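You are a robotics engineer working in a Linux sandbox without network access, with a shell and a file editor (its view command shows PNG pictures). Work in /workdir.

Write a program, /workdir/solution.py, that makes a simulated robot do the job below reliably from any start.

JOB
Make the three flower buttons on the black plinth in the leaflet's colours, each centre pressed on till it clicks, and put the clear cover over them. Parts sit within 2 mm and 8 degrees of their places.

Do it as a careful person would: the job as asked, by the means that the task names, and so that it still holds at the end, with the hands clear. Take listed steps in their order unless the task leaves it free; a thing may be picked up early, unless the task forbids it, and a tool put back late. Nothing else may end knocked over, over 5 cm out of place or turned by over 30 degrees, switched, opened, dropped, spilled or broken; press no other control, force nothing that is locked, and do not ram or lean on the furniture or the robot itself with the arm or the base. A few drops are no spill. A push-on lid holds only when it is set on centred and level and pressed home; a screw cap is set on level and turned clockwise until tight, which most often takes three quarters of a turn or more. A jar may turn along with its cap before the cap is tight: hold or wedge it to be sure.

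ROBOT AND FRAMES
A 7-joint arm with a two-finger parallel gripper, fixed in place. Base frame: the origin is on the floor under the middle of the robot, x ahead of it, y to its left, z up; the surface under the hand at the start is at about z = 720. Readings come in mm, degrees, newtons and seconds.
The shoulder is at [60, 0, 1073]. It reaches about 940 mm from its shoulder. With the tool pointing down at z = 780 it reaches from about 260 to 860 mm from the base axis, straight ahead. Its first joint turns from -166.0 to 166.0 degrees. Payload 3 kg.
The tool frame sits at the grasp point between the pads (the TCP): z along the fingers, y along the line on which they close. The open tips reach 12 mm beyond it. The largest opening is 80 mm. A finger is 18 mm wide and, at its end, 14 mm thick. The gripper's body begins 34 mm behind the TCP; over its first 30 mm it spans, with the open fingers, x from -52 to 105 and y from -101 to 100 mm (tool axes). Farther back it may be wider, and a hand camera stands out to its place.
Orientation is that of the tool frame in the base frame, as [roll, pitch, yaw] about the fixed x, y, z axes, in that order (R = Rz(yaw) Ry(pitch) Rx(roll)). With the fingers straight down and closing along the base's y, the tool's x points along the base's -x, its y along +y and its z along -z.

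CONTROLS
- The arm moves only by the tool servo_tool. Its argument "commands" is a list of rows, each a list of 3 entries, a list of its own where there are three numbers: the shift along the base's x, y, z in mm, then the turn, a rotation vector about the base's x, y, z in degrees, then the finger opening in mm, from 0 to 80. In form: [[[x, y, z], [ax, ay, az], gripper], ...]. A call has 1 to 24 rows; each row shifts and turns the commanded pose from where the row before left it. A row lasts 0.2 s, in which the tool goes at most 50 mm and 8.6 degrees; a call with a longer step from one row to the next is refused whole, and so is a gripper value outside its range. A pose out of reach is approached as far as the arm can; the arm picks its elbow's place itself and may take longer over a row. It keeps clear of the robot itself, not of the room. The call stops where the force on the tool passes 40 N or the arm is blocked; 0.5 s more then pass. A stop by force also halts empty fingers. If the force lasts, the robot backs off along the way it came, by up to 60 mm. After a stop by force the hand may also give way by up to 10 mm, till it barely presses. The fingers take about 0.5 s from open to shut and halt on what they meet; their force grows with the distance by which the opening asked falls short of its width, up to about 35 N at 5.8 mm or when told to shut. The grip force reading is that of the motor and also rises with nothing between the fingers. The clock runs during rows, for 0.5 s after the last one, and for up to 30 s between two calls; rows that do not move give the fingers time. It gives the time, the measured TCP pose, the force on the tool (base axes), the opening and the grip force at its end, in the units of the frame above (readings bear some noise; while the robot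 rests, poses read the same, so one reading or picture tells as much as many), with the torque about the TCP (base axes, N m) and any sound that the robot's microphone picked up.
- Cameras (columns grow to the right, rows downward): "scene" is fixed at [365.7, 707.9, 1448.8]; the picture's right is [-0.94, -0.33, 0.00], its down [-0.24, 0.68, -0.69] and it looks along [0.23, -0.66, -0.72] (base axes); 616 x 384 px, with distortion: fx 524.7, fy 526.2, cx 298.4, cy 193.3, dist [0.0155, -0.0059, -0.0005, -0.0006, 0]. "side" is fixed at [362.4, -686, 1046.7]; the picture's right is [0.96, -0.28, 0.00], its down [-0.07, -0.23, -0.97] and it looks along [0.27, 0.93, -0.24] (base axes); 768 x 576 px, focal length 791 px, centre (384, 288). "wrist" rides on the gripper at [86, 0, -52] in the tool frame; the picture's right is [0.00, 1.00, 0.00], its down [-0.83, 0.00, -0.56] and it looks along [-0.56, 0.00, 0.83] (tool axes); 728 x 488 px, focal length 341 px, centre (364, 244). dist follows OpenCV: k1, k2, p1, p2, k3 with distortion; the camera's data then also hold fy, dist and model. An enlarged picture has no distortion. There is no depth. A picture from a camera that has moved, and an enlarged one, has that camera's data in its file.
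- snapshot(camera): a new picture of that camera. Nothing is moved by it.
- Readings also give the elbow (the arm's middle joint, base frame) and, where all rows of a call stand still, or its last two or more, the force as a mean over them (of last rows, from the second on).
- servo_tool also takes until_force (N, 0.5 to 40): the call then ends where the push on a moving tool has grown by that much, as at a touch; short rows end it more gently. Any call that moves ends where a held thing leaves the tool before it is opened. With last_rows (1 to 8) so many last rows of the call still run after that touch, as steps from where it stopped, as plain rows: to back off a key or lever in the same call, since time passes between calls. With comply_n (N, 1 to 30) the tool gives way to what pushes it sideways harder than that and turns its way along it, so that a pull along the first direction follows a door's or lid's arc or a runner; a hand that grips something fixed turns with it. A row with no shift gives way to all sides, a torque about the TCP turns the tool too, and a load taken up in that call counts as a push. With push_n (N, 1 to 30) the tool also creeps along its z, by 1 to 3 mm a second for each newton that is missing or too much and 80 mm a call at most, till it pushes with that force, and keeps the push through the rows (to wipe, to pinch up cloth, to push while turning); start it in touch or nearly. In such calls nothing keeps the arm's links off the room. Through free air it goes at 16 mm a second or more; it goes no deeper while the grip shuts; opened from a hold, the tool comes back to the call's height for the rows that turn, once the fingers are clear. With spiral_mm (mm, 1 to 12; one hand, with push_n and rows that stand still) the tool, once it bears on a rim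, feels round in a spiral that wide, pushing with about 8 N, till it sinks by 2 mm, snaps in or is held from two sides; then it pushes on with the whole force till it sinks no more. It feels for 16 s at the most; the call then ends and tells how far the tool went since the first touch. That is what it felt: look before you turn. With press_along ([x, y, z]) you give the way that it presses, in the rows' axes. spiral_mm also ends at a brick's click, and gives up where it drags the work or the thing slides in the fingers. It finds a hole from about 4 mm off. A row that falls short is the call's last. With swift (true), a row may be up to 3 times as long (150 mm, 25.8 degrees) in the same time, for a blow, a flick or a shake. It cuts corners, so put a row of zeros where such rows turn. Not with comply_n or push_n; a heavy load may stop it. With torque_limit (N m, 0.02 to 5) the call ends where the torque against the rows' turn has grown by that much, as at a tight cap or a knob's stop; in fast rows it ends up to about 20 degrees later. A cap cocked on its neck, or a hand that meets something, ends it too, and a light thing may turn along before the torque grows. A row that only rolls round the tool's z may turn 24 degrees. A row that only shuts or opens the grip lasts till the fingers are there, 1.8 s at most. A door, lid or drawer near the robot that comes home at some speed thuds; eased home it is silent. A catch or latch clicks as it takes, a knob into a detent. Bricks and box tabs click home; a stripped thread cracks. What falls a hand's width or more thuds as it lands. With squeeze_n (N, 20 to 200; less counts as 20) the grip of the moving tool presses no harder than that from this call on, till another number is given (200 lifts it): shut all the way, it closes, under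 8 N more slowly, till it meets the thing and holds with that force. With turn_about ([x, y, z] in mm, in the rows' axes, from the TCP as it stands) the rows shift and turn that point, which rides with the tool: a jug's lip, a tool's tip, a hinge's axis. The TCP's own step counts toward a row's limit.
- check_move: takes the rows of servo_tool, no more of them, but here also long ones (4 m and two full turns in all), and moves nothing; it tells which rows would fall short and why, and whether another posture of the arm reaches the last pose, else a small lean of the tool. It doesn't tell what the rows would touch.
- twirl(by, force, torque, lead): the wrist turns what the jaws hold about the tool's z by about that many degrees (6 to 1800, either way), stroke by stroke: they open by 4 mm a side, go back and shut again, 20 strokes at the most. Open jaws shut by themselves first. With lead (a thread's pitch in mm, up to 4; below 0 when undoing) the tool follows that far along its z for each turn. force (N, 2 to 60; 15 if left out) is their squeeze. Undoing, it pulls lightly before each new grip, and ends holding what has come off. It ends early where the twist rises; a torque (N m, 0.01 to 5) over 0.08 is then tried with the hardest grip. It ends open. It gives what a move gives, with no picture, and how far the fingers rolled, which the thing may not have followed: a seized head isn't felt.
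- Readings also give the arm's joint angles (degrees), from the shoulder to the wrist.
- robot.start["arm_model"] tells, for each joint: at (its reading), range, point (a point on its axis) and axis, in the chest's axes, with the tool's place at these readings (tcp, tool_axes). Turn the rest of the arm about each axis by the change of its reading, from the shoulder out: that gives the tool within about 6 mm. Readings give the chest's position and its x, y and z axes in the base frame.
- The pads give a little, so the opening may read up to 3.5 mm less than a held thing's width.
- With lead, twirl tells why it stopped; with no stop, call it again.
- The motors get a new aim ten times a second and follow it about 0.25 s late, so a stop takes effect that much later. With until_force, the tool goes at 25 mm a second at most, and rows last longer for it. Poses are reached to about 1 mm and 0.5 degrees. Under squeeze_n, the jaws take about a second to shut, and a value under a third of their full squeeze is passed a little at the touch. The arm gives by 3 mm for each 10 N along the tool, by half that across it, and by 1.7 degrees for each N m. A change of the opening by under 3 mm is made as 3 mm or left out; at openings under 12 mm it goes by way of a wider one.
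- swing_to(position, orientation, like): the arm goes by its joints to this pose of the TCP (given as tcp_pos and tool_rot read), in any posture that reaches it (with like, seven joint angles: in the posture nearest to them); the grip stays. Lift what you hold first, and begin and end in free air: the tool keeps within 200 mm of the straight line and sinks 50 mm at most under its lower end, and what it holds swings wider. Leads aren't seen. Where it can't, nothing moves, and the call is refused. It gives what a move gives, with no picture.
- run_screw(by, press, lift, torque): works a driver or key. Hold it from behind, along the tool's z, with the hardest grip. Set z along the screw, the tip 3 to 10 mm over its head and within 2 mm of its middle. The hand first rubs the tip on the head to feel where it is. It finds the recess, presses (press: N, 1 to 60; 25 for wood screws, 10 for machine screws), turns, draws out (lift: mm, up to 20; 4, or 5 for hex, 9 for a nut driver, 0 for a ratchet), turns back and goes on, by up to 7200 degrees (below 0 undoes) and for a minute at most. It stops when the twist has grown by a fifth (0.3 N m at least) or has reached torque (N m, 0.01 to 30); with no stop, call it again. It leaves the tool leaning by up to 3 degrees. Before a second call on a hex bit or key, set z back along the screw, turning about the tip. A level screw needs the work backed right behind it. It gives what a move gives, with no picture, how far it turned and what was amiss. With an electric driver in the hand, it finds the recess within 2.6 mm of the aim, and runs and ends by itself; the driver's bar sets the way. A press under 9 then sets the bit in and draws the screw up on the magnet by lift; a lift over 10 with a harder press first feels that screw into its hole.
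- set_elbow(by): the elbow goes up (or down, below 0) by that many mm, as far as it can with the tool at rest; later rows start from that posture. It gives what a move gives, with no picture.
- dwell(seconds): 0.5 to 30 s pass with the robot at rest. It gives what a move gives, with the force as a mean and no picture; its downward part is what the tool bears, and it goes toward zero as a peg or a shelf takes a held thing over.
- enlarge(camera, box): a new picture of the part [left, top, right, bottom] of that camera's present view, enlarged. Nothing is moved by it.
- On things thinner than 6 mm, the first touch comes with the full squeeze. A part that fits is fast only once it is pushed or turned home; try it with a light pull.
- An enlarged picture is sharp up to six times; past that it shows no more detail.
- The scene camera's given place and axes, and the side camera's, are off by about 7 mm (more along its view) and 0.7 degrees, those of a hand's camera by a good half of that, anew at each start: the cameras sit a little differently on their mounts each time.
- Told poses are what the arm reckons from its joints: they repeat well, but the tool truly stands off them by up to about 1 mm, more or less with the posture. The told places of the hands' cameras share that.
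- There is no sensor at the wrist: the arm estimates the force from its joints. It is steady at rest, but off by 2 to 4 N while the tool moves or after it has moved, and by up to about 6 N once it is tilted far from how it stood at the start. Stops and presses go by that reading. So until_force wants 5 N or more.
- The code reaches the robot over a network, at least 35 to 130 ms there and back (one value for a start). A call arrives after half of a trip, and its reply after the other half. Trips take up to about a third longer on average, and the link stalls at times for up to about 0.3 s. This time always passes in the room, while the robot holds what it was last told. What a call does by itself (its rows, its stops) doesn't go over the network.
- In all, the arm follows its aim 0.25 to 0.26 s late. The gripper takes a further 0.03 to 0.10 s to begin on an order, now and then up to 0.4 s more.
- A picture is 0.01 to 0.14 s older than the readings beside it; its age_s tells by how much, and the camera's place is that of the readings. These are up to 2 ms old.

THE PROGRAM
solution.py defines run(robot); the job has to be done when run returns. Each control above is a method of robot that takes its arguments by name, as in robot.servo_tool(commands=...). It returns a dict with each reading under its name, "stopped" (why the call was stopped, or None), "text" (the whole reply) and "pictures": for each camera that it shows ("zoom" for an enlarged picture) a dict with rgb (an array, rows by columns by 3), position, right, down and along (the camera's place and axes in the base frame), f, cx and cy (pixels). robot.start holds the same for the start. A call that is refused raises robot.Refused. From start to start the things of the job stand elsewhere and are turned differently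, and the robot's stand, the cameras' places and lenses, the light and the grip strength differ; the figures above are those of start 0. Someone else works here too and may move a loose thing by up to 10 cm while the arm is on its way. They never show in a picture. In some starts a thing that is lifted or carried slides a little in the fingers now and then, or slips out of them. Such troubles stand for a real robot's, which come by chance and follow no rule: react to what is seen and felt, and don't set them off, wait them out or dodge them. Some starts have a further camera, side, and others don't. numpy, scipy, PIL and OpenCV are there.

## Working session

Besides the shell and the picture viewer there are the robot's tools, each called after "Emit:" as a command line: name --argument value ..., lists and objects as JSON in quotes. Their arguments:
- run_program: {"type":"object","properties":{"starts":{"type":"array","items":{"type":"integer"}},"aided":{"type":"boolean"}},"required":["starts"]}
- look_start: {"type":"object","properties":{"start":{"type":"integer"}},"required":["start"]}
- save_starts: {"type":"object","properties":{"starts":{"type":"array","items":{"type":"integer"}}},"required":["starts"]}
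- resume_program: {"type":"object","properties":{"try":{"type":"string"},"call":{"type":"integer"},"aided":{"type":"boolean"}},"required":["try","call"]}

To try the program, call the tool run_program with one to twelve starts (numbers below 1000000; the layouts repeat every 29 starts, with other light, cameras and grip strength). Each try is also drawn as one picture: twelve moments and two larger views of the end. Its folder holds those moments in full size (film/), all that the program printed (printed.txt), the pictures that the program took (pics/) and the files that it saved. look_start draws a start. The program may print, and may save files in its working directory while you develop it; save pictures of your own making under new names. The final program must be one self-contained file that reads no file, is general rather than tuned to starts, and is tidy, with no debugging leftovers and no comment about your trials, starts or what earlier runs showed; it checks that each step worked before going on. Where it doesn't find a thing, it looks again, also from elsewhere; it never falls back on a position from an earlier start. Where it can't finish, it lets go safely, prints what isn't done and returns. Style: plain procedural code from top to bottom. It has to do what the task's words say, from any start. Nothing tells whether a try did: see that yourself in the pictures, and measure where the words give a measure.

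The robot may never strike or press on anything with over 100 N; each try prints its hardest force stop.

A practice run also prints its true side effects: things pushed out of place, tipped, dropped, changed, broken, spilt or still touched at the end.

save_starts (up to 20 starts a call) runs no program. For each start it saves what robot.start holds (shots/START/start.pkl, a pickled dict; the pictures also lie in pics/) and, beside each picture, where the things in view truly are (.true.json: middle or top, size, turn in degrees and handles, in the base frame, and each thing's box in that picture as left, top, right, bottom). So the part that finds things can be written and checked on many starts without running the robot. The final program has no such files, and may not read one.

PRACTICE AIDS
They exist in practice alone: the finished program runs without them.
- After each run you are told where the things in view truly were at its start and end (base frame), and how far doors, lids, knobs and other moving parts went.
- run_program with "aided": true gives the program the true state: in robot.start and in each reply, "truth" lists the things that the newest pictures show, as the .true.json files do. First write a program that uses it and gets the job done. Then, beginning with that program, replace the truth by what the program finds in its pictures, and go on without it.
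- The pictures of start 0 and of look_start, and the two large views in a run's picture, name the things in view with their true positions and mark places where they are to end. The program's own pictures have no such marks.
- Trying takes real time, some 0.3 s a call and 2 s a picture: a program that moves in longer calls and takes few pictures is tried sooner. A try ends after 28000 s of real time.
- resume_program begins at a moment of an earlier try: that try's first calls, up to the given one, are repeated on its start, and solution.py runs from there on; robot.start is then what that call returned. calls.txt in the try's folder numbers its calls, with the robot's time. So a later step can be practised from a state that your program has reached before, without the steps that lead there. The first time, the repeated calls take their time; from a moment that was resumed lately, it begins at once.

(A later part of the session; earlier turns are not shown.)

View /workdir/dev/m.png

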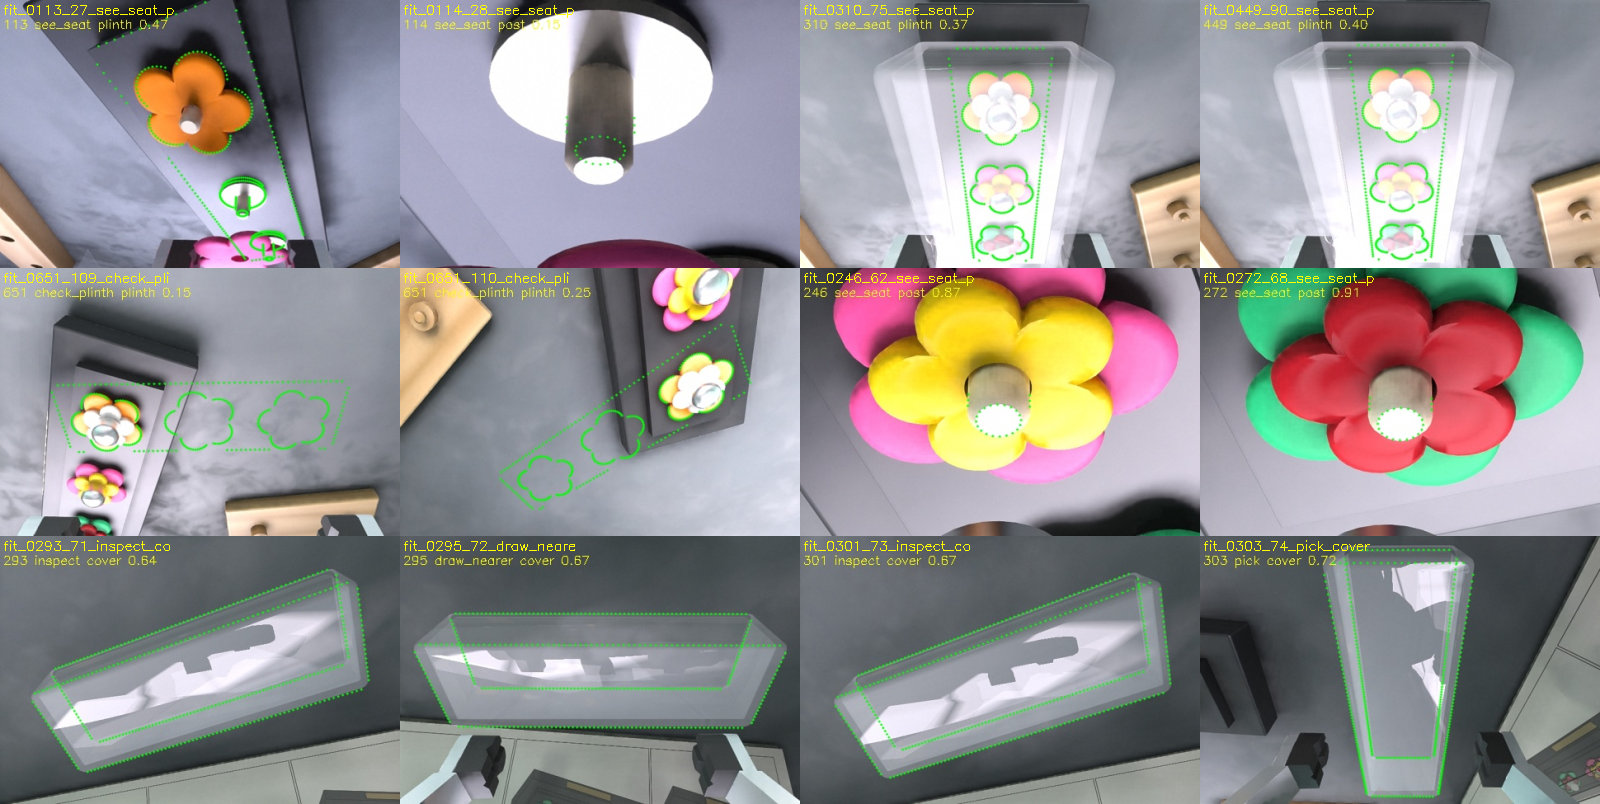

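```bash
cd /workdir/dev; wc -l p*.py; cat p1_geom.py p2_vision.py
```

```text
  162 p1_geom.py
  355 p2_vision.py
  214 p3_motion.py
  296 p4_find.py
  352 p5_job.py
 1379 total
"""Make three flower buttons on the plinth as the leaflet shows and put the clear cover over them.

Lengths are in mm and angles in degrees. A pose is a 4 x 4 matrix into the base frame.
"""
from itertools import combinations

import cv2
import numpy as np
from scipy import fft
from scipy.ndimage import distance_transform_edt, gaussian_filter1d
from scipy.optimize import least_squares
from scipy.spatial.transform import Rotation

TABLE = 720.0

# The leaflet's steps in their order: kind of part, colour and seat.
STEPS = ([("back", None, seat) for seat in range(3)]
         + [("large", colour, seat) for seat, colour in enumerate(("orange", "pink", "green"))]
         + [("small", colour, seat) for seat, colour in enumerate(("white", "yellow", "red"))]
         + [("centre", None, seat) for seat in range(3)] + [("cover", None, 1)])

# The plinth's frame: origin in the mouth of the middle hole, x along the row, the label on the -y side.
PLINTH_TOP = 27.0
SEATS = (-55.0, 0.0, 55.0)
STEP = (83.5, 24.5, 6.0)
BASE = (100.0, 40.0)
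HOLE_RADIUS = 5.6

# A back's origin is the middle of its disc's upper face, a ring's its middle (a petal along x),
# a centre's the middle of its underside and the cover's the middle of its top.
DISC_RADIUS, POST_RADIUS, POST_HEIGHT, SHANK_RADIUS, BACK_FOOT = 12.0, 3.5, 11.0, 4.9, 9.0
TIPPED = 38.0
IVORY = (0.006, 0.035)
HUES = {"large": {"orange": 45.0, "pink": -25.0, "green": 160.0}, "small": {"yellow": 80.0, "red": 0.0}}
PETALS = {"large": (12.35, 8.65), "small": (8.9, 6.1)}
RING_ON_PEG = 22.5
CENTRE_PROFILE = ((7.5, 0.0), (7.5, 6.2), (7.1, 7.4), (6.1, 8.5), (4.4, 9.4), (2.3, 9.9), (0.1, 10.0))
COVER = (87.5, 28.5, 34.0)
LEAFLET_LEAN, LEAFLET_HALF = 30.0, 210

# The height of each part's origin over the plinth's when it is seated.
SEATED = {"back": 2.0, "large": 3.5, "small": 6.5, "centre": 8.0, "cover": 28.0}

# Per kind its solids: half length and half width (no width where it is round), bottom and top.
SOLIDS = {"back": [(DISC_RADIUS, 0, -BACK_FOOT, 0), (POST_RADIUS, 0, 0, POST_HEIGHT)], "centre": [(7.5, 0, 0, 10)],
          "large": [(21, 0, -1.5, 1.5)], "small": [(15, 0, -1.5, 1.5)], "cover": [(COVER[0], COVER[1], -COVER[2], 0)],
          "plinth": [(BASE[0], BASE[1], -PLINTH_TOP, -STEP[2]), (STEP[0], STEP[1], -STEP[2], 0)]}

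TIP = 12.0
FINGER_EDGES = (((9, 40, -5.9), (9, 48, -5.9)), ((9, 40, 9), (9, 54, 9)), ((9, 49.2, -6), (9, 49.2, 9)),
                ((9, 54.15, -6), (9, 54.15, 9)), ((-9, 40, -6), (-9, 47.5, -6)), ((9, 39.9, -6), (2.5, 39.9, -6)),
                ((-2.5, 39.9, -6), (-9, 39.9, -6)), ((9, 55.6, -6), (9, 66.6, -22)), ((9, 48, -6), (9, 58.5, -22)))
SHOULDER = np.array([60.0, 0.0, 1073.0])

state = {}


# ---------------------------------------------------------------- geometry

def shift(x=0.0, y=0.0, z=0.0):
    pose = np.eye(4)
    pose[:3, 3] = x, y, z
    return pose


def turn(x=0.0, y=0.0, z=0.0):
    """The pose of a rotation vector."""
    pose = np.eye(4)
    pose[:3, :3] = Rotation.from_rotvec([x, y, z], degrees=True).as_matrix()
    return pose


def inverse(pose):
    return np.linalg.inv(pose)


def apply(pose, points):
    return np.asarray(points, float) @ pose[:3, :3].T + pose[:3, 3]


def nudged(pose, change):
    """The pose shifted by change[:3] and turned about its own origin by change[3:], in base axes."""
    result = turn(*change[3:]) @ pose
    result[:3, 3] = pose[:3, 3] + change[:3]
    return result


def difference(start, end):
    """The change that nudges one pose into another."""
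    rotation = Rotation.from_matrix(end[:3, :3] @ start[:3, :3].T).as_rotvec(degrees=True)
    return np.r_[end[:3, 3] - start[:3, 3], rotation]


def direction(angle):
    angle = np.radians(angle)
    return np.stack([np.cos(angle), np.sin(angle), np.zeros_like(angle)], -1)


def bearing(vector):
    return float(np.degrees(np.arctan2(vector[1], vector[0])))


def wrapped(angle, period=360.0):
    return (angle + period / 2) % period - period / 2


def unit(vectors):
    return vectors / (np.linalg.norm(vectors, axis=-1, keepdims=True) + 1e-12)


def apart(a, b):
    """The level distance between two poses."""
    return float(np.linalg.norm(a[:2, 3] - b[:2, 3]))


def tilt_of(pose):
    return float(np.degrees(np.arccos(np.clip(abs(pose[2, 2]), 0, 1))))


def lean_onto(axis):
    """The rotation vector that takes the vertical onto this axis."""
    normal = np.cross([0.0, 0.0, 1.0], axis)
    return unit(normal) * np.degrees(np.arctan2(np.linalg.norm(normal), axis[2]))


def tool_pose(place, heading, lean=(0.0, 0.0, 0.0)):
    """Fingers down with the hand camera looking toward the heading, then leant."""
    return shift(*place) @ turn(*lean) @ turn(z=heading) @ turn(y=180.0)


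def tool_angles(pose):
    """Heading and lean of a tool pose, the heading counted within the wrist's range."""
    lean = lean_onto(-pose[:3, 2])
    heading = bearing(-(turn(*-lean) @ pose)[:3, 0])
    middle = bearing(pose[:3, 3]) + 45.0
    return middle + wrapped(heading - middle), lean


def at_height(pose, z):
    return shift(z=z - pose[2, 3]) @ pose


def box_points(low, high, spacing):
    """Points on the faces of a box."""
    axes = [np.linspace(a, b, int(np.ceil((b - a) / spacing)) + 1) for a, b in zip(low, high)]
    points = np.stack(np.meshgrid(*axes), -1).reshape(-1, 3)
    return points[(np.isclose(points, low) | np.isclose(points, high)).any(1)]


def corners_of(kind):
    return np.vstack([box_points((-x, -(y or x), bottom), (x, y or x, top), 1000.0) for x, y, bottom, top in SOLIDS[kind]])


def on_plinth(kind, seat):
    """A part's proper pose in the plinth's frame."""
    return shift(SEATS[seat], 0.0, SEATED[kind]) @ turn(z=36.0 if kind == "small" else 0.0)


def built():
    """Kind and seat of the parts that are in their places."""
    return [(kind, seat) for kind, _, seat in STEPS[:state["done"]]]

# ---------------------------------------------------------------- pictures

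def told_pose(picture):
    pose = shift(*picture["position"])
    axes = np.column_stack([picture["right"], picture["down"], picture["along"]])
    pose[:3, :3] = Rotation.from_matrix(axes).as_matrix()
    return pose


def mount_pose(error):
    return shift(*error[:3]) @ turn(*error[3:])


def hand_view(picture):
    """A picture of the hand camera, with the camera's true pose and the fingers that stand in it."""
    told = told_pose(picture)
    return {"rgb": np.ascontiguousarray(picture["rgb"]), "told": told, "pose": told @ state["mount"],
            "f": picture["f"], "middle": np.array([picture["cx"], picture["cy"]]) - 0.5,
            "tool": told @ inverse(state["camera"]), "opening": state["opening"], "load": state["load"]}


def from_tool(view):
    """The same view with the tool frame in place of the base frame."""
    return {**view, "pose": inverse(view["tool"]) @ view["pose"], "tool": np.eye(4)}


def project(view, points):
    local = (np.asarray(points, float) - view["pose"][:3, 3]) @ view["pose"][:3, :3]
    return view["middle"] + view["f"] * local[..., :2] / np.maximum(local[..., 2:], 1.0)


def pixels_per_mm(view, point):
    return view["f"] / max((point - view["pose"][:3, 3]) @ view["pose"][:3, 2], 1.0)


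def sample(image, pixels):
    """The image at these pixels, which may have any shape."""
    flat = pixels.reshape(-1, 2).astype(np.float32)
    padded = np.resize(flat, (-(-len(flat) // 1024), 1024, 2))
    values = cv2.remap(image, padded, None, cv2.INTER_LINEAR, borderMode=cv2.BORDER_REPLICATE)
    return values.reshape(-1, *image.shape[2:])[:len(flat)].reshape(pixels.shape[:-1] + image.shape[2:])


def finger_boxes(opening):
    """Boxes (low corner, high corner) in the tool frame that the fingers fill."""
    inner = opening / 2
    one = [((-9, inner, -8), (9, inner + 14.5, 7.5)), ((-6.5, inner, 7.5), (6.5, inner + 14.5, TIP)),
           ((-10, inner + 9, -18), (10, inner + 21, -8)), ((-11, inner + 12, -34), (11, inner + 27, -18))]
    other = [((low[0], -high[1], low[2]), (high[0], -low[1], high[2])) for low, high in one]
    return np.array(one + other, float)


def in_picture(view, points):
    pixels = project(view, points)
    return (pixels > 3).all(-1) & (pixels < np.subtract(view["rgb"].shape[1::-1], 4)).all(-1)


def in_sight(view, points, margin=0.8):
    """Which points lie in the picture and are not behind a finger."""
    seen = in_picture(view, points)
    into_tool = inverse(view["tool"])
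    eye = apply(into_tool, view["pose"][:3, 3])
    rays = apply(into_tool, points) - eye + 1e-9
    for low, high in finger_boxes(view["opening"]):
        a, b = (low - margin - eye) / rays, (high + margin - eye) / rays
        enter, leave = np.minimum(a, b).max(-1), np.maximum(a, b).min(-1)
        seen &= ~((enter < leave) & (enter < 1.0))
    return seen


def tones(view, kind):
    """Log brightness and two colour shares, weighted for the edges of this kind of thing."""
    if "tones" not in view:
        rgb = cv2.GaussianBlur(view["rgb"].astype(np.float32), (0, 0), 0.8) + 10.0
        total = rgb.sum(2)
        view["tones"] = np.dstack([np.log(total), (rgb[..., 0] - rgb[..., 1]) / total,
                                   (rgb[..., 1] - rgb[..., 2]) / total])
    weights = (0.35, 4.0, 4.0) if kind in PETALS else (1.0, 1.5, 1.5)
    return view["tones"] * np.float32(weights)


def edge_field(image, blur, faint):
    """Per pixel the doubled angle of the edge's normal as a vector, near 1 long where the edge is clear."""
    smooth = cv2.GaussianBlur(image, (0, 0), blur)
    gx, gy = (cv2.Sobel(smooth, cv2.CV_32F, a, 1 - a, scale=blur / 8).reshape(*image.shape[:2], -1) for a in (1, 0))
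    xx, yy, xy = (gx * gx).sum(2), (gy * gy).sum(2), (gx * gy).sum(2)
    return np.dstack([xx - yy, 2 * xy]) / (xx + yy + faint ** 2)[..., None]


def doubled(normals):
    return np.stack([normals[..., 0] ** 2 - normals[..., 1] ** 2, 2 * normals[..., 0] * normals[..., 1]], -1)


# ---------------------------------------------------------------- outlines of the things
# Each gives, in the thing's frame and for an eye in that frame, rows of:
# a point on an edge, the edge's direction, and +1, -1 or 0 where its left is brighter, darker or either.

def circle(radius, z, count, sign=0.0, x=0.0):
    angles = np.arange(count) * 360.0 / count
    return np.c_[radius * direction(angles) + [x, 0, z], direction(angles + 90), np.full(count, sign)]


def line(start, end, spacing, sign=0.0, trim=0.0):
    start, end = np.array(start, float), np.array(end, float)
    length = np.linalg.norm(end - start)
    count = max(int(round((length - 2 * trim) / spacing)), 1)
    along = trim + (np.arange(count) + 0.5) / count * (length - 2 * trim)
    way = unit(end - start)
    return np.c_[start + along[:, None] * way, np.tile(way, (count, 1)), np.full(count, sign)]


def rectangle(half_x, half_y, z, spacing, trim=3.0):
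    corners = [(half_x, -half_y, z), (half_x, half_y, z), (-half_x, half_y, z), (-half_x, -half_y, z)]
    return np.vstack([line(corners[i], corners[(i + 1) % 4], spacing, trim=trim) for i in range(4)])


def behind_cylinder(points, eye, radius, low, high):
    """Which points an upright cylinder about the z axis hides from the eye."""
    rays = eye - points
    heights = np.linspace(low, high, 8)[:, None]
    part = (heights - points[:, 2]) / np.where(abs(rays[:, 2]) < 1e-6, 1e-6, rays[:, 2])
    crossing = points[:, :2] + part[..., None] * rays[:, :2]
    return ((part > 0) & (np.linalg.norm(crossing, axis=-1) < radius)).any(0)


def post_outline(eye, bare_from):
    side = POST_RADIUS * direction(bearing(eye) + 90.0)
    edges = [circle(2.5, POST_HEIGHT, 20, 1.0)]
    if np.hypot(*eye[:2]) > 0.4 * abs(eye[2]):
        edges += [line(s * side + [0, 0, bare_from + 0.5], s * side + [0, 0, POST_HEIGHT - 1.8], 0.8) for s in (1, -1)]
    return np.vstack(edges)


def back_outline(eye):
    upper, lower = circle(DISC_RADIUS, 0.0, 72), circle(DISC_RADIUS, -2.0, 72)
    facing = unit(upper[:, :3]) @ unit(eye)
    upper[facing < 0.15, 6] = 1.0
    upper = upper[~behind_cylinder(upper[:, :3], eye, POST_RADIUS + 0.7, 0.5, POST_HEIGHT)]
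    return np.vstack([upper, lower[facing > 0.35], post_outline(eye, 0.0)])


def ring_outline(eye, kind):
    offset, radius = PETALS[kind]
    rounding = 1.4
    petals = np.repeat(np.arange(5) * 72.0, 17)
    angles = petals + np.tile(np.linspace(-72, 72, 17), 5)
    spine = offset * direction(petals) + (radius - rounding) * direction(angles)
    along = direction(angles + 90)
    outward = unit(np.cross(along, eye - spine)) * np.sign(eye[2])
    return np.c_[spine + rounding * outward, along, np.zeros(len(spine))]


def centre_outline(eye):
    """The silhouette, and the shoulder where the bright dome meets the wall that mirrors the table."""
    surface = np.vstack([circle(radius, z, 48)[:, :3] for radius, z in CENTRE_PROFILE])
    ahead = unit(np.array([0, 0, 5.0]) - eye)
    right = unit(np.cross(ahead, [0.3, 0.2, 1.0]))
    rays = surface - eye
    flat = 100 * np.c_[rays @ right, rays @ np.cross(ahead, right)] / (rays @ ahead)[:, None]
    order = cv2.convexHull(flat.astype(np.float32), returnPoints=False)[:, 0]
    order = np.r_[order, order[0]]
    run = np.r_[0, np.cumsum(np.linalg.norm(np.diff(flat[order], axis=0), axis=1))]
    steps = np.linspace(0, run[-1], 64, endpoint=False)
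    points = np.column_stack([np.interp(steps, run, surface[order, axis]) for axis in range(3)])
    shoulder = circle(6.85, 7.3, 60, 1.0)
    return np.vstack([np.c_[points, unit(np.roll(points, -1, 0) - np.roll(points, 1, 0)), np.zeros(len(points))],
                      shoulder[shoulder[:, :2] @ unit(eye[:2]) > -2.0]])


def plinth_outline(eye):
    """The step's upper edges where no part hides them and, on each seat, the hole or the widest part."""
    step, seats = rectangle(STEP[0], STEP[1], 0.0, 3.0), []
    for seat, x in enumerate(SEATS):
        if ("large", seat) in built():
            seats.append(ring_outline(eye - [x, 0, SEATED["large"]], "large") + [x, 0, SEATED["large"], 0, 0, 0, 0])
            step = step[~behind_cylinder(step[:, :3] - [x, 0, 0], eye - [x, 0, 0], 21.0, 2.0, 10.0)]
        elif ("back", seat) in built():
            seats.append(back_outline(eye - [x, 0, SEATED["back"]]) + [x, 0, SEATED["back"], 0, 0, 0, 0])
        else:
            seats.append(circle(HOLE_RADIUS, 0.0, 36, -1.0, x))
    return np.vstack([step, *seats])


def cover_outline(eye):
    half_x, half_y, height = COVER
    edges = [rectangle(half_x, half_y, 0.0, 2.5), rectangle(half_x, half_y, -height, 2.5)]
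    return np.vstack(edges)


def fingers_outline(eye):
    """Edges of the fully open fingers, in the tool frame."""
    one = np.vstack([line(start, end, 0.8, trim=1.0) for start, end in FINGER_EDGES])
    return np.vstack([one, one * [1, -1, 1, 1, -1, 1, 1]])


def outline(kind, eye):
    if kind in PETALS:
        return ring_outline(eye, kind)
    if kind == "post":
        return post_outline(eye, 6.0)
    return {"back": back_outline, "centre": centre_outline, "plinth": plinth_outline, "cover": cover_outline,
            "fingers": fingers_outline}[kind](eye)


def visible_outline(view, kind, pose):
    """Points of the thing's outline that the view shows: own frame, pixels, pixel normals and signs."""
    edges = outline(kind, apply(inverse(pose), view["pose"][:3, 3]))
    points = apply(pose, edges[:, :3])
    edges = edges[in_picture(view, points) if kind == "fingers" else in_sight(view, points)]
    pixels = project(view, apply(pose, edges[:, :3]))
    along = unit(project(view, apply(pose, edges[:, :3] + 0.1 * edges[:, 3:6])) - pixels)
    return edges[:, :3], pixels, np.c_[along[:, 1], -along[:, 0]], edges[:, 6]


# ---------------------------------------------------------------- fitting outlines to pictures

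def field_of(view, kind, point, blur):
    """The view's edges. For the shiny centres only sharp ones count, since their shadows are stronger than they."""
    scale = pixels_per_mm(view, point)
    blur = round(max(blur * scale, 1.0) * 2) / 2
    if (kind, blur) not in view:
        image = tones(view, kind)
        if kind == "centre":
            image = 2.4 * (image - cv2.GaussianBlur(image, (0, 0), max(0.3 * scale, 1.5)))
        view[kind, blur] = edge_field(image, blur, 0.012)
    return view[kind, blur]


def agreement(views, kind, pose):
    """From 0 to 1: how well the pictures' edges run along the thing's outline."""
    votes = []
    for view in views:
        _, pixels, normals, _ = visible_outline(view, kind, pose)
        if len(pixels):
            votes.append((sample(field_of(view, kind, pose[:3, 3], 0.15), pixels) * doubled(normals)).sum(1))
    votes = np.concatenate(votes) if votes else np.zeros(0)
    return float(votes.sum() / max(len(votes), 20))


def best_shift(views, kind, pose, span, step):
    """The level shift within the span at which the outline meets most edges: (score, pose)."""
    offsets = np.arange(-span, span + 0.01, step)
    grid = np.stack(np.meshgrid(offsets, offsets, [0.0]), -1).reshape(-1, 3)
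    total, count = np.zeros(len(grid)), 0
    for view in views:
        points, _, normals, _ = visible_outline(view, kind, pose)
        if len(points):
            pixels = project(view, apply(pose, points)[None] + grid[:, None])
            total += (sample(field_of(view, kind, pose[:3, 3], 0.7 * step), pixels) * doubled(normals)).sum((1, 2))
            count += len(points)
    best = int(np.argmax(total))
    return total[best] / max(count, 20), shift(*grid[best]) @ pose


def find_edges(view, kind, pose, reach):
    """The picture's edges within reach of the outline: own points, found pixels, normals, px per mm, weights."""
    points, pixels, normals, signs = visible_outline(view, kind, pose)
    scale = pixels_per_mm(view, pose[:3, 3])
    if not len(points):
        return points, pixels, normals, scale, signs
    reach = max(reach * scale, 2.5)
    across = np.linspace(-1.25, 1.25, 51) * reach
    along = np.linspace(-1, 1, 5) * max(0.3 * scale, 1.0)
    spots = (pixels[:, None, None] + across[None, :, None, None] * normals[:, None, None]
             + along[None, None, :, None] * (normals[:, ::-1] * [1, -1])[:, None, None])
    spacing = across[1] - across[0]
    blur = max(1.0, 0.08 * scale, 0.08 * reach) / spacing
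    slope = gaussian_filter1d(sample(tones(view, kind), spots).mean(2), blur, axis=1, order=1, mode="nearest") * blur
    strength = np.linalg.norm(slope, axis=2) * (signs[:, None] * slope[..., 0] >= 0)
    peaks = np.zeros_like(strength)
    peaks[:, 1:-1] = strength[:, 1:-1] * (strength[:, 1:-1] >= np.maximum(strength[:, :-2], strength[:, 2:]))
    index = np.clip(np.argmax(peaks * np.exp(-(across / reach) ** 2), 1), 1, len(across) - 2)
    before, peak, after = (strength[np.arange(len(index)), index + k] for k in (-1, 0, 1))
    fine = np.clip(0.5 * (after - before) / np.maximum(2 * peak - before - after, 1e-9), -0.5, 0.5)
    weights = peak ** 2 / (peak ** 2 + 0.012 ** 2) * (index > 1)
    return points, pixels + normals * (across[index] + fine * spacing)[:, None], normals, scale, weights


def edge_misses(view, pose, edges):
    points, pixels, normals, scale, _ = edges
    return ((project(view, apply(pose, points)) - pixels) * normals).sum(1) / scale


def fit(views, kind, pose, slack, reaches=(1.5, 0.8, 0.5, 0.4), prior=None):
    """The pose at which the outline lies on the edges. The slack says how far it may be from the prior."""
    prior = pose if prior is None else prior
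    slack = np.array(slack, float)
    for reach in reaches:
        edges = [find_edges(view, kind, pose, reach) for view in views]
        weights = np.concatenate([e[4] for e in edges])
        for _ in range(4):
            trials = [pose] + [nudged(pose, 0.01 * row) for row in np.eye(6)]
            misses = np.array([np.concatenate([edge_misses(v, trial, e) for v, e in zip(views, edges)]) for trial in trials])
            slopes = (misses[1:] - misses[0]) / 0.01
            trust = weights / (1 + (misses[0] / (0.3 * reach)) ** 2) ** 2 / 0.3 ** 2
            normal = (slopes * trust) @ slopes.T + np.diag(slack ** -2)
            pull = (slopes * trust) @ misses[0] + difference(prior, pose) / slack ** 2
            pose = nudged(pose, -np.linalg.solve(normal, pull))
    return pose


def best_fit(views, kind, guesses, span, slack):
    """Try each guess within the span and fit the most promising ones: (agreement, pose)."""
    step = {"centre": 0.25, "back": 0.4, "post": 0.2, "fingers": 1.0}.get(kind, 0.5)
    reaches = (min(3.0 * step, 1.5), min(1.6 * step, 0.8), 0.5, 0.4)
    ranked = sorted((best_shift(views, kind, guess, span, step) for guess in guesses), key=lambda pair: -pair[0])
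    poses = [fit(views, kind, pose, slack, reaches) for score, pose in ranked[:3] if score >= 0.75 * ranked[0][0]] or [guesses[0]]
    return max(((agreement(views, kind, pose), pose) for pose in poses), key=lambda pair: pair[0])


# ---------------------------------------------------------------- how the hand camera sits on its mount

def matched_rays(views):
    """Features that two views share: rows of both views' numbers and both rays in the cameras' axes."""
    sift = cv2.SIFT_create(contrastThreshold=0.012, enable_precise_upscale=True)
    found = [sift.detectAndCompute(cv2.cvtColor(view["rgb"], cv2.COLOR_RGB2GRAY), None) for view in views]
    rays = [[(*((spot.pt - view["middle"]) / view["f"]), 1.0) for spot in spots] for view, (spots, _) in zip(views, found)]
    rows = []
    for a, b in combinations([index for index in range(len(views)) if len(rays[index]) > 1], 2):
        for best, second in cv2.BFMatcher().knnMatch(found[a][1], found[b][1], k=2):
            if best.distance < 0.8 * second.distance:
                rows.append((a, b, *rays[a][best.queryIdx], *rays[b][best.trainIdx]))
    return np.reshape(rows, (-1, 8))


def triangulate(views, matches, mount):
    """Per match: the point, by how much its two rays miss each other, and whether they cross well."""
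    poses = np.array([view["told"] @ mount for view in views])
    a, b = poses[matches[:, 0].astype(int)], poses[matches[:, 1].astype(int)]
    ray_a, ray_b = (unit(np.einsum("nij,nj->ni", p[:, :3, :3], r)) for p, r in ((a, matches[:, 2:5]), (b, matches[:, 5:])))
    normal, base = np.cross(ray_a, ray_b), b[:, :3, 3] - a[:, :3, 3]
    square = (normal ** 2).sum(1) + 1e-9
    far_a, far_b = ((np.cross(base, ray) * normal).sum(1) / square for ray in (ray_b, ray_a))
    sound = (np.minimum(far_a, far_b) > 150.0) & (np.minimum(far_a, far_b) < 800.0) & (square > 0.02)
    return a[:, :3, 3] + far_a[:, None] * ray_a, (unit(normal) * base).sum(1), sound


def solve_mount(views, matches):
    """The camera's error on its mount, and how sure it is: the turn from shared features, the shift from the fingers."""
    _, misses, sound = triangulate(views, matches, np.eye(4))
    matches = matches[sound & (abs(misses) < 15.0)]
    place, spread, error = np.zeros(3), 4.0, np.zeros(6)
    own = [{**view, "pose": np.eye(4)} for view in views]
    for span in (15.0, 2.0):
        def residuals(values):
            return np.r_[triangulate(views, matches, mount_pose(values))[1], 0.5 * (values[:3] - place) / spread, values[3:]]

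        error = least_squares(residuals, error, loss="cauchy", f_scale=0.7).x
        tool = inverse(state["camera"] @ mount_pose(np.r_[place, error[3:]]))
        guesses = [shift(z=z) @ tool for z in np.arange(-1.6, 1.61, 0.08) * span]
        score, tool = best_fit(own, "fingers", guesses, span, (9, 9, 9, 0.01, 0.01, 0.01))
        place, spread = inverse(tool @ state["camera"])[:3, 3], 0.1
    return mount_pose(np.r_[place, error[3:]]), score
```

```bash
cd /workdir/dev; cat p3_motion.py
```

```text
# ---------------------------------------------------------------- what the hand must keep clear of

BODY_POINTS = np.vstack([
    box_points((-22, -102, -60), (22, 102, -34), 12.0), box_points((-32, -110, -105), (32, 104, -60), 20.0),
    box_points((-53, -22, -102), (-32, 22, -56), 15.0), box_points((-62, -62, -240), (62, 62, -105), 30.0),
    apply(shift(94, 0, -64) @ turn(y=-34.0), box_points((-15, -15, -15), (15, 15, 15), 10.0))])
NO_LOAD = np.zeros((0, 3))


def finger_points(opening):
    return np.vstack([box_points(low, high, 4.0) for low, high in finger_boxes(opening)])


def distance_to(points, kind, pose):
    """The least distance of the points from a thing, below 0 inside it."""
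    local = apply(inverse(pose), points)
    least = np.inf
    for half_x, half_y, bottom, top in SOLIDS[kind]:
        level = abs(local[:, :2]) - [half_x, half_y] if half_y else np.hypot(*local[:, :2].T)[:, None] - half_x
        beyond = np.c_[level, abs(local[:, 2] - (top + bottom) / 2) - (top - bottom) / 2]
        least = (np.linalg.norm(np.maximum(beyond, 0), axis=1) + np.minimum(beyond.max(1), 0)).min(initial=least)
    return least


def leaflet_gaps(points):
    """Each point's distance from the leaflets, below 0 behind them."""
    leaflet = state["leaflet"]
    if leaflet is None:
        return np.full(len(points), 1000.0)
    local = apply(inverse(leaflet["pose"]), points)
    beside = np.interp(local[:, 0], leaflet["sideways"], leaflet["bare"])
    return np.where(beside > 3.0, np.hypot(np.maximum(local[:, 2], 0.0), beside - 3.0), local[:, 2])


def leaflet_gap(tool):
    """The distance of the hand and its load from the leaflets."""
    return leaflet_gaps(apply(tool, np.vstack([BODY_POINTS, finger_boxes(80.0).reshape(-1, 3), state["load"]]))).min()


def obstacles():
    """Kind and pose of all that is known to stand on the table."""
    seated = [(kind, state["plinth"] @ on_plinth(kind, seat)) for kind, seat in built()]
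    return [("plinth", state["plinth"])] + seated + [(thing["kind"], thing["pose"]) for thing in state["things"]]


def clearance(tool, opening, work):
    """The hand's least distance from its surroundings. The fingers may meet what lies at the work's pose."""
    body, fingers = apply(tool, BODY_POINTS), apply(tool, finger_points(opening))
    least = min(leaflet_gaps(np.vstack([body, fingers])).min() - 2.0, body[:, 2].min() - TABLE - 3.0)
    body = body[body[:, 2] < TABLE + 80.0]
    for kind, pose in obstacles():
        under = distance_to(at_height(work, pose[2, 3] - 7.0)[None, :3, 3], kind, pose) < 0 if kind == "plinth" else apart(pose, work) < 6.0
        least = min(least, distance_to(body if under else np.vstack([body, fingers]), kind, pose))
    return least


def spare_reach(tool):
    """By how much the arm could stretch farther in this pose."""
    flange = tool[:3, 3] - 207.0 * tool[:3, 2] - SHOULDER
    along = flange @ tool[:3, 2]
    return 719.0 - np.hypot(along, np.sqrt(flange @ flange - along ** 2) - 88.0)


def awkwardness(tool):
    """A cost for wrist headings far from the natural one; infinite out of reach."""
    heading = tool_angles(tool)[0] - bearing(tool[:3, 3])
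    if not -92.0 <= heading <= 190.0 or spare_reach(tool) < 4.0:
        return np.inf
    return abs(heading) / 90.0 + max(12.0 - spare_reach(tool), 0.0) / 4.0


# ---------------------------------------------------------------- moving

OVER_THE_SHOULDER = ((-380, 250, 1200, 10), (-380, -50, 1200, 30), (-60, -150, 1330, 30), (200, -150, 1330, 15), (450, 0, 1150, 0))
STILL = np.zeros(6)


def note(reply):
    """Keep the readings of a reply; True if the call was not stopped."""
    tool = shift(*reply["tcp_pos"])
    tool[:3, :3] = Rotation.from_euler("xyz", reply["tool_rot"], degrees=True).as_matrix()
    state.update(tool=tool, opening=reply["opening"], force=np.array(reply["ft_force"], float))
    state["clicks"] += sum(line.startswith("heard") and ("snap" in line or "click" in line) for line in reply["text"].splitlines())
    return not reply.get("stopped")


def rows_of(changes):
    return [[[float(v) for v in change[:3]], [float(v) for v in change[3:]], float(state["grip"])] for change in changes]


def servo(changes, **options):
    """Send rows of (shift, turn); False if they were stopped."""
    rows = rows_of(changes)
    return all(note(state["robot"].servo_tool(commands=rows[first:first + 24], **options)) for first in range(0, len(rows), 24))


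def poses_between(start, end, step):
    (heading, lean), (last_heading, last_lean) = tool_angles(start), tool_angles(end)
    way = end[:3, 3] - start[:3, 3]
    angle = np.hypot(last_heading - heading, np.linalg.norm(last_lean - lean))
    count = int(np.ceil(max(np.linalg.norm(way) / step, angle / 7.5, 1.0)))
    return [tool_pose(start[:3, 3] + t * way, heading + t * (last_heading - heading), lean + t * (last_lean - lean))
            for t in np.arange(1, count + 1) / count]


def move(*targets, step=35.0, rest=0, **options):
    """Go in straight lines through the targets; False if stopped on the way."""
    poses = [state["tool"]]
    for target in targets:
        poses += poses_between(poses[-1], target, step)
    return servo([difference(a, b) for a, b in zip(poses, poses[1:])] + [STILL] * rest, **options)


def rise(height, step=15.0, rest=0):
    return move(shift(z=height) @ state["tool"], step=step, rest=rest)


def settle(target, within=0.3):
    """Land on a target in free air. The arm skips tiny steps, so each correction rides on a small bob."""
    bob = np.array([0, 0, 2.5, 0, 0, 0])
    for attempt in range(8):
        miss = difference(state["tool"], target)
        if np.hypot(*miss[:2]) < within + 0.03 * attempt and abs(miss[2]) < 1.0 and np.linalg.norm(miss[3:]) < 0.6:
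            return
        if np.linalg.norm(miss[:3]) > 10.0 or np.linalg.norm(miss[3:]) > 5.0 or not servo([bob + miss, -bob]):
            return


def lower(target, step=2.0):
    """Go down to the target, stopping at a touch: how far above it the tool ends."""
    move(target, step=step, until_force=6.0)
    return state["tool"][2, 3] - target[2, 3]


def set_grip(opening):
    state["grip"] = float(np.clip(opening, 0.0, 80.0))
    return servo([STILL] * 3)


def travel(target, opening=None):
    """Rise over the things, go across, keeping off the leaflet, and come down on the target."""
    here, hand = state["tool"], np.vstack([BODY_POINTS, [0, 0, TIP], state["load"]])
    lowest = min(apply(pose, hand)[:, 2].min() - pose[2, 3] for pose in (here, target))
    height = max(TABLE + 62.0 - lowest, min(here[2, 3], target[2, 3]))
    start, end = (at_height(pose, max(pose[2, 3], height)) for pose in (here, target))
    across, needed = [end], min(12.0, leaflet_gap(start) - 1.0, leaflet_gap(end) - 1.0)
    for back in (30.0, 60.0, 90.0, 120.0):
        way = [start] + across
        if min(leaflet_gap(pose) for a, b in zip(way, way[1:]) for pose in poses_between(a, b, 20.0)) >= needed:
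            break
        across = [shift(*back * unit(state["leaflet"]["pose"][:3, 2] * [1, 1, 0])) @ pose for pose in (start, end)] + [end]
    if start[2, 3] > here[2, 3] + 3.0 and not move(start, step=20.0):
        return False
    if opening is not None and not len(state["load"]):
        state["grip"] = opening
    return move(*across, target, rest=2)


def reachable(*targets):
    poses = [state["tool"], *targets]
    reply = state["robot"].check_move(commands=rows_of([difference(a, b) for a, b in zip(poses, poses[1:])]))
    return "would fall short" not in reply


def swing(target):
    """Go to a pose in free air by the joints, into the arm's natural posture."""
    angles = Rotation.from_matrix(target[:3, :3]).as_euler("xyz", degrees=True)
    try:
        note(state["robot"].swing_to(position=target[:3, 3].tolist(), orientation=angles.tolist(),
                                     like=[bearing(target[:3, 3]), 0, 0, 130, 0, 50, 0]))
    except state["robot"].Refused:
        move(target)


def unwind(target):
    """Reach the first pose. An arm that begins behind the robot's mast has to come over the shoulder."""
    if state["tool"][0, 3] < 0 and not reachable(at_height(target, state["tool"][2, 3])):
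        way = [state["tool"]] + [tool_pose(place, heading) for *place, heading in OVER_THE_SHOULDER]
        for start, end in zip(way, way[1:]):
            servo([difference(start, end) / 12] * 12)
    swing(target)


def look(points, margin):
    """The views (one or none) that the hand camera gives of these points, enlarged."""
    lens = state["lens"]
    pixels = project({**lens, "pose": state["tool"] @ state["camera"] @ state["mount"]}, points)
    distance = np.linalg.norm(np.mean(points, 0) - apply(state["tool"], state["camera"][:3, 3]))
    size = np.array(lens["size"], float)
    low, high = pixels.min(0) - margin * lens["f"] / distance, pixels.max(0) + margin * lens["f"] / distance
    low, high = np.clip(low, 0, size), np.clip(high, 0, size)
    if (high - low < 6).any():
        return []
    half = size / 2 * np.clip(((high - low) / size).max(), 1 / 6, 1.0)
    middle = np.clip((low + high) / 2, half, size - half)
    box = [int(round(v)) for v in (*(middle - half), *(middle + half))]
    return [hand_view(state["robot"].enlarge(camera="wrist", box=box)["pictures"]["zoom"])]


def look_at(kind, pose, margin=6.0):
    return look(apply(pose, corners_of(kind)), margin)


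def viewpoint(point, height, ahead, turned=0.0):
    """A free pose in reach with the TCP that high over the point and up to that far beyond it."""
    heading = bearing(point) + np.clip(45.0 + wrapped(turned - 45.0), -80.0, 170.0)
    pose = tool_pose(point + [0, 0, height] + ahead * direction(heading), heading)
    for _ in range(40):
        if spare_reach(pose) > 15.0 and leaflet_gap(pose) > 20.0:
            break
        pose = shift(*-6.0 * direction(bearing(point))) @ pose
    return pose
```

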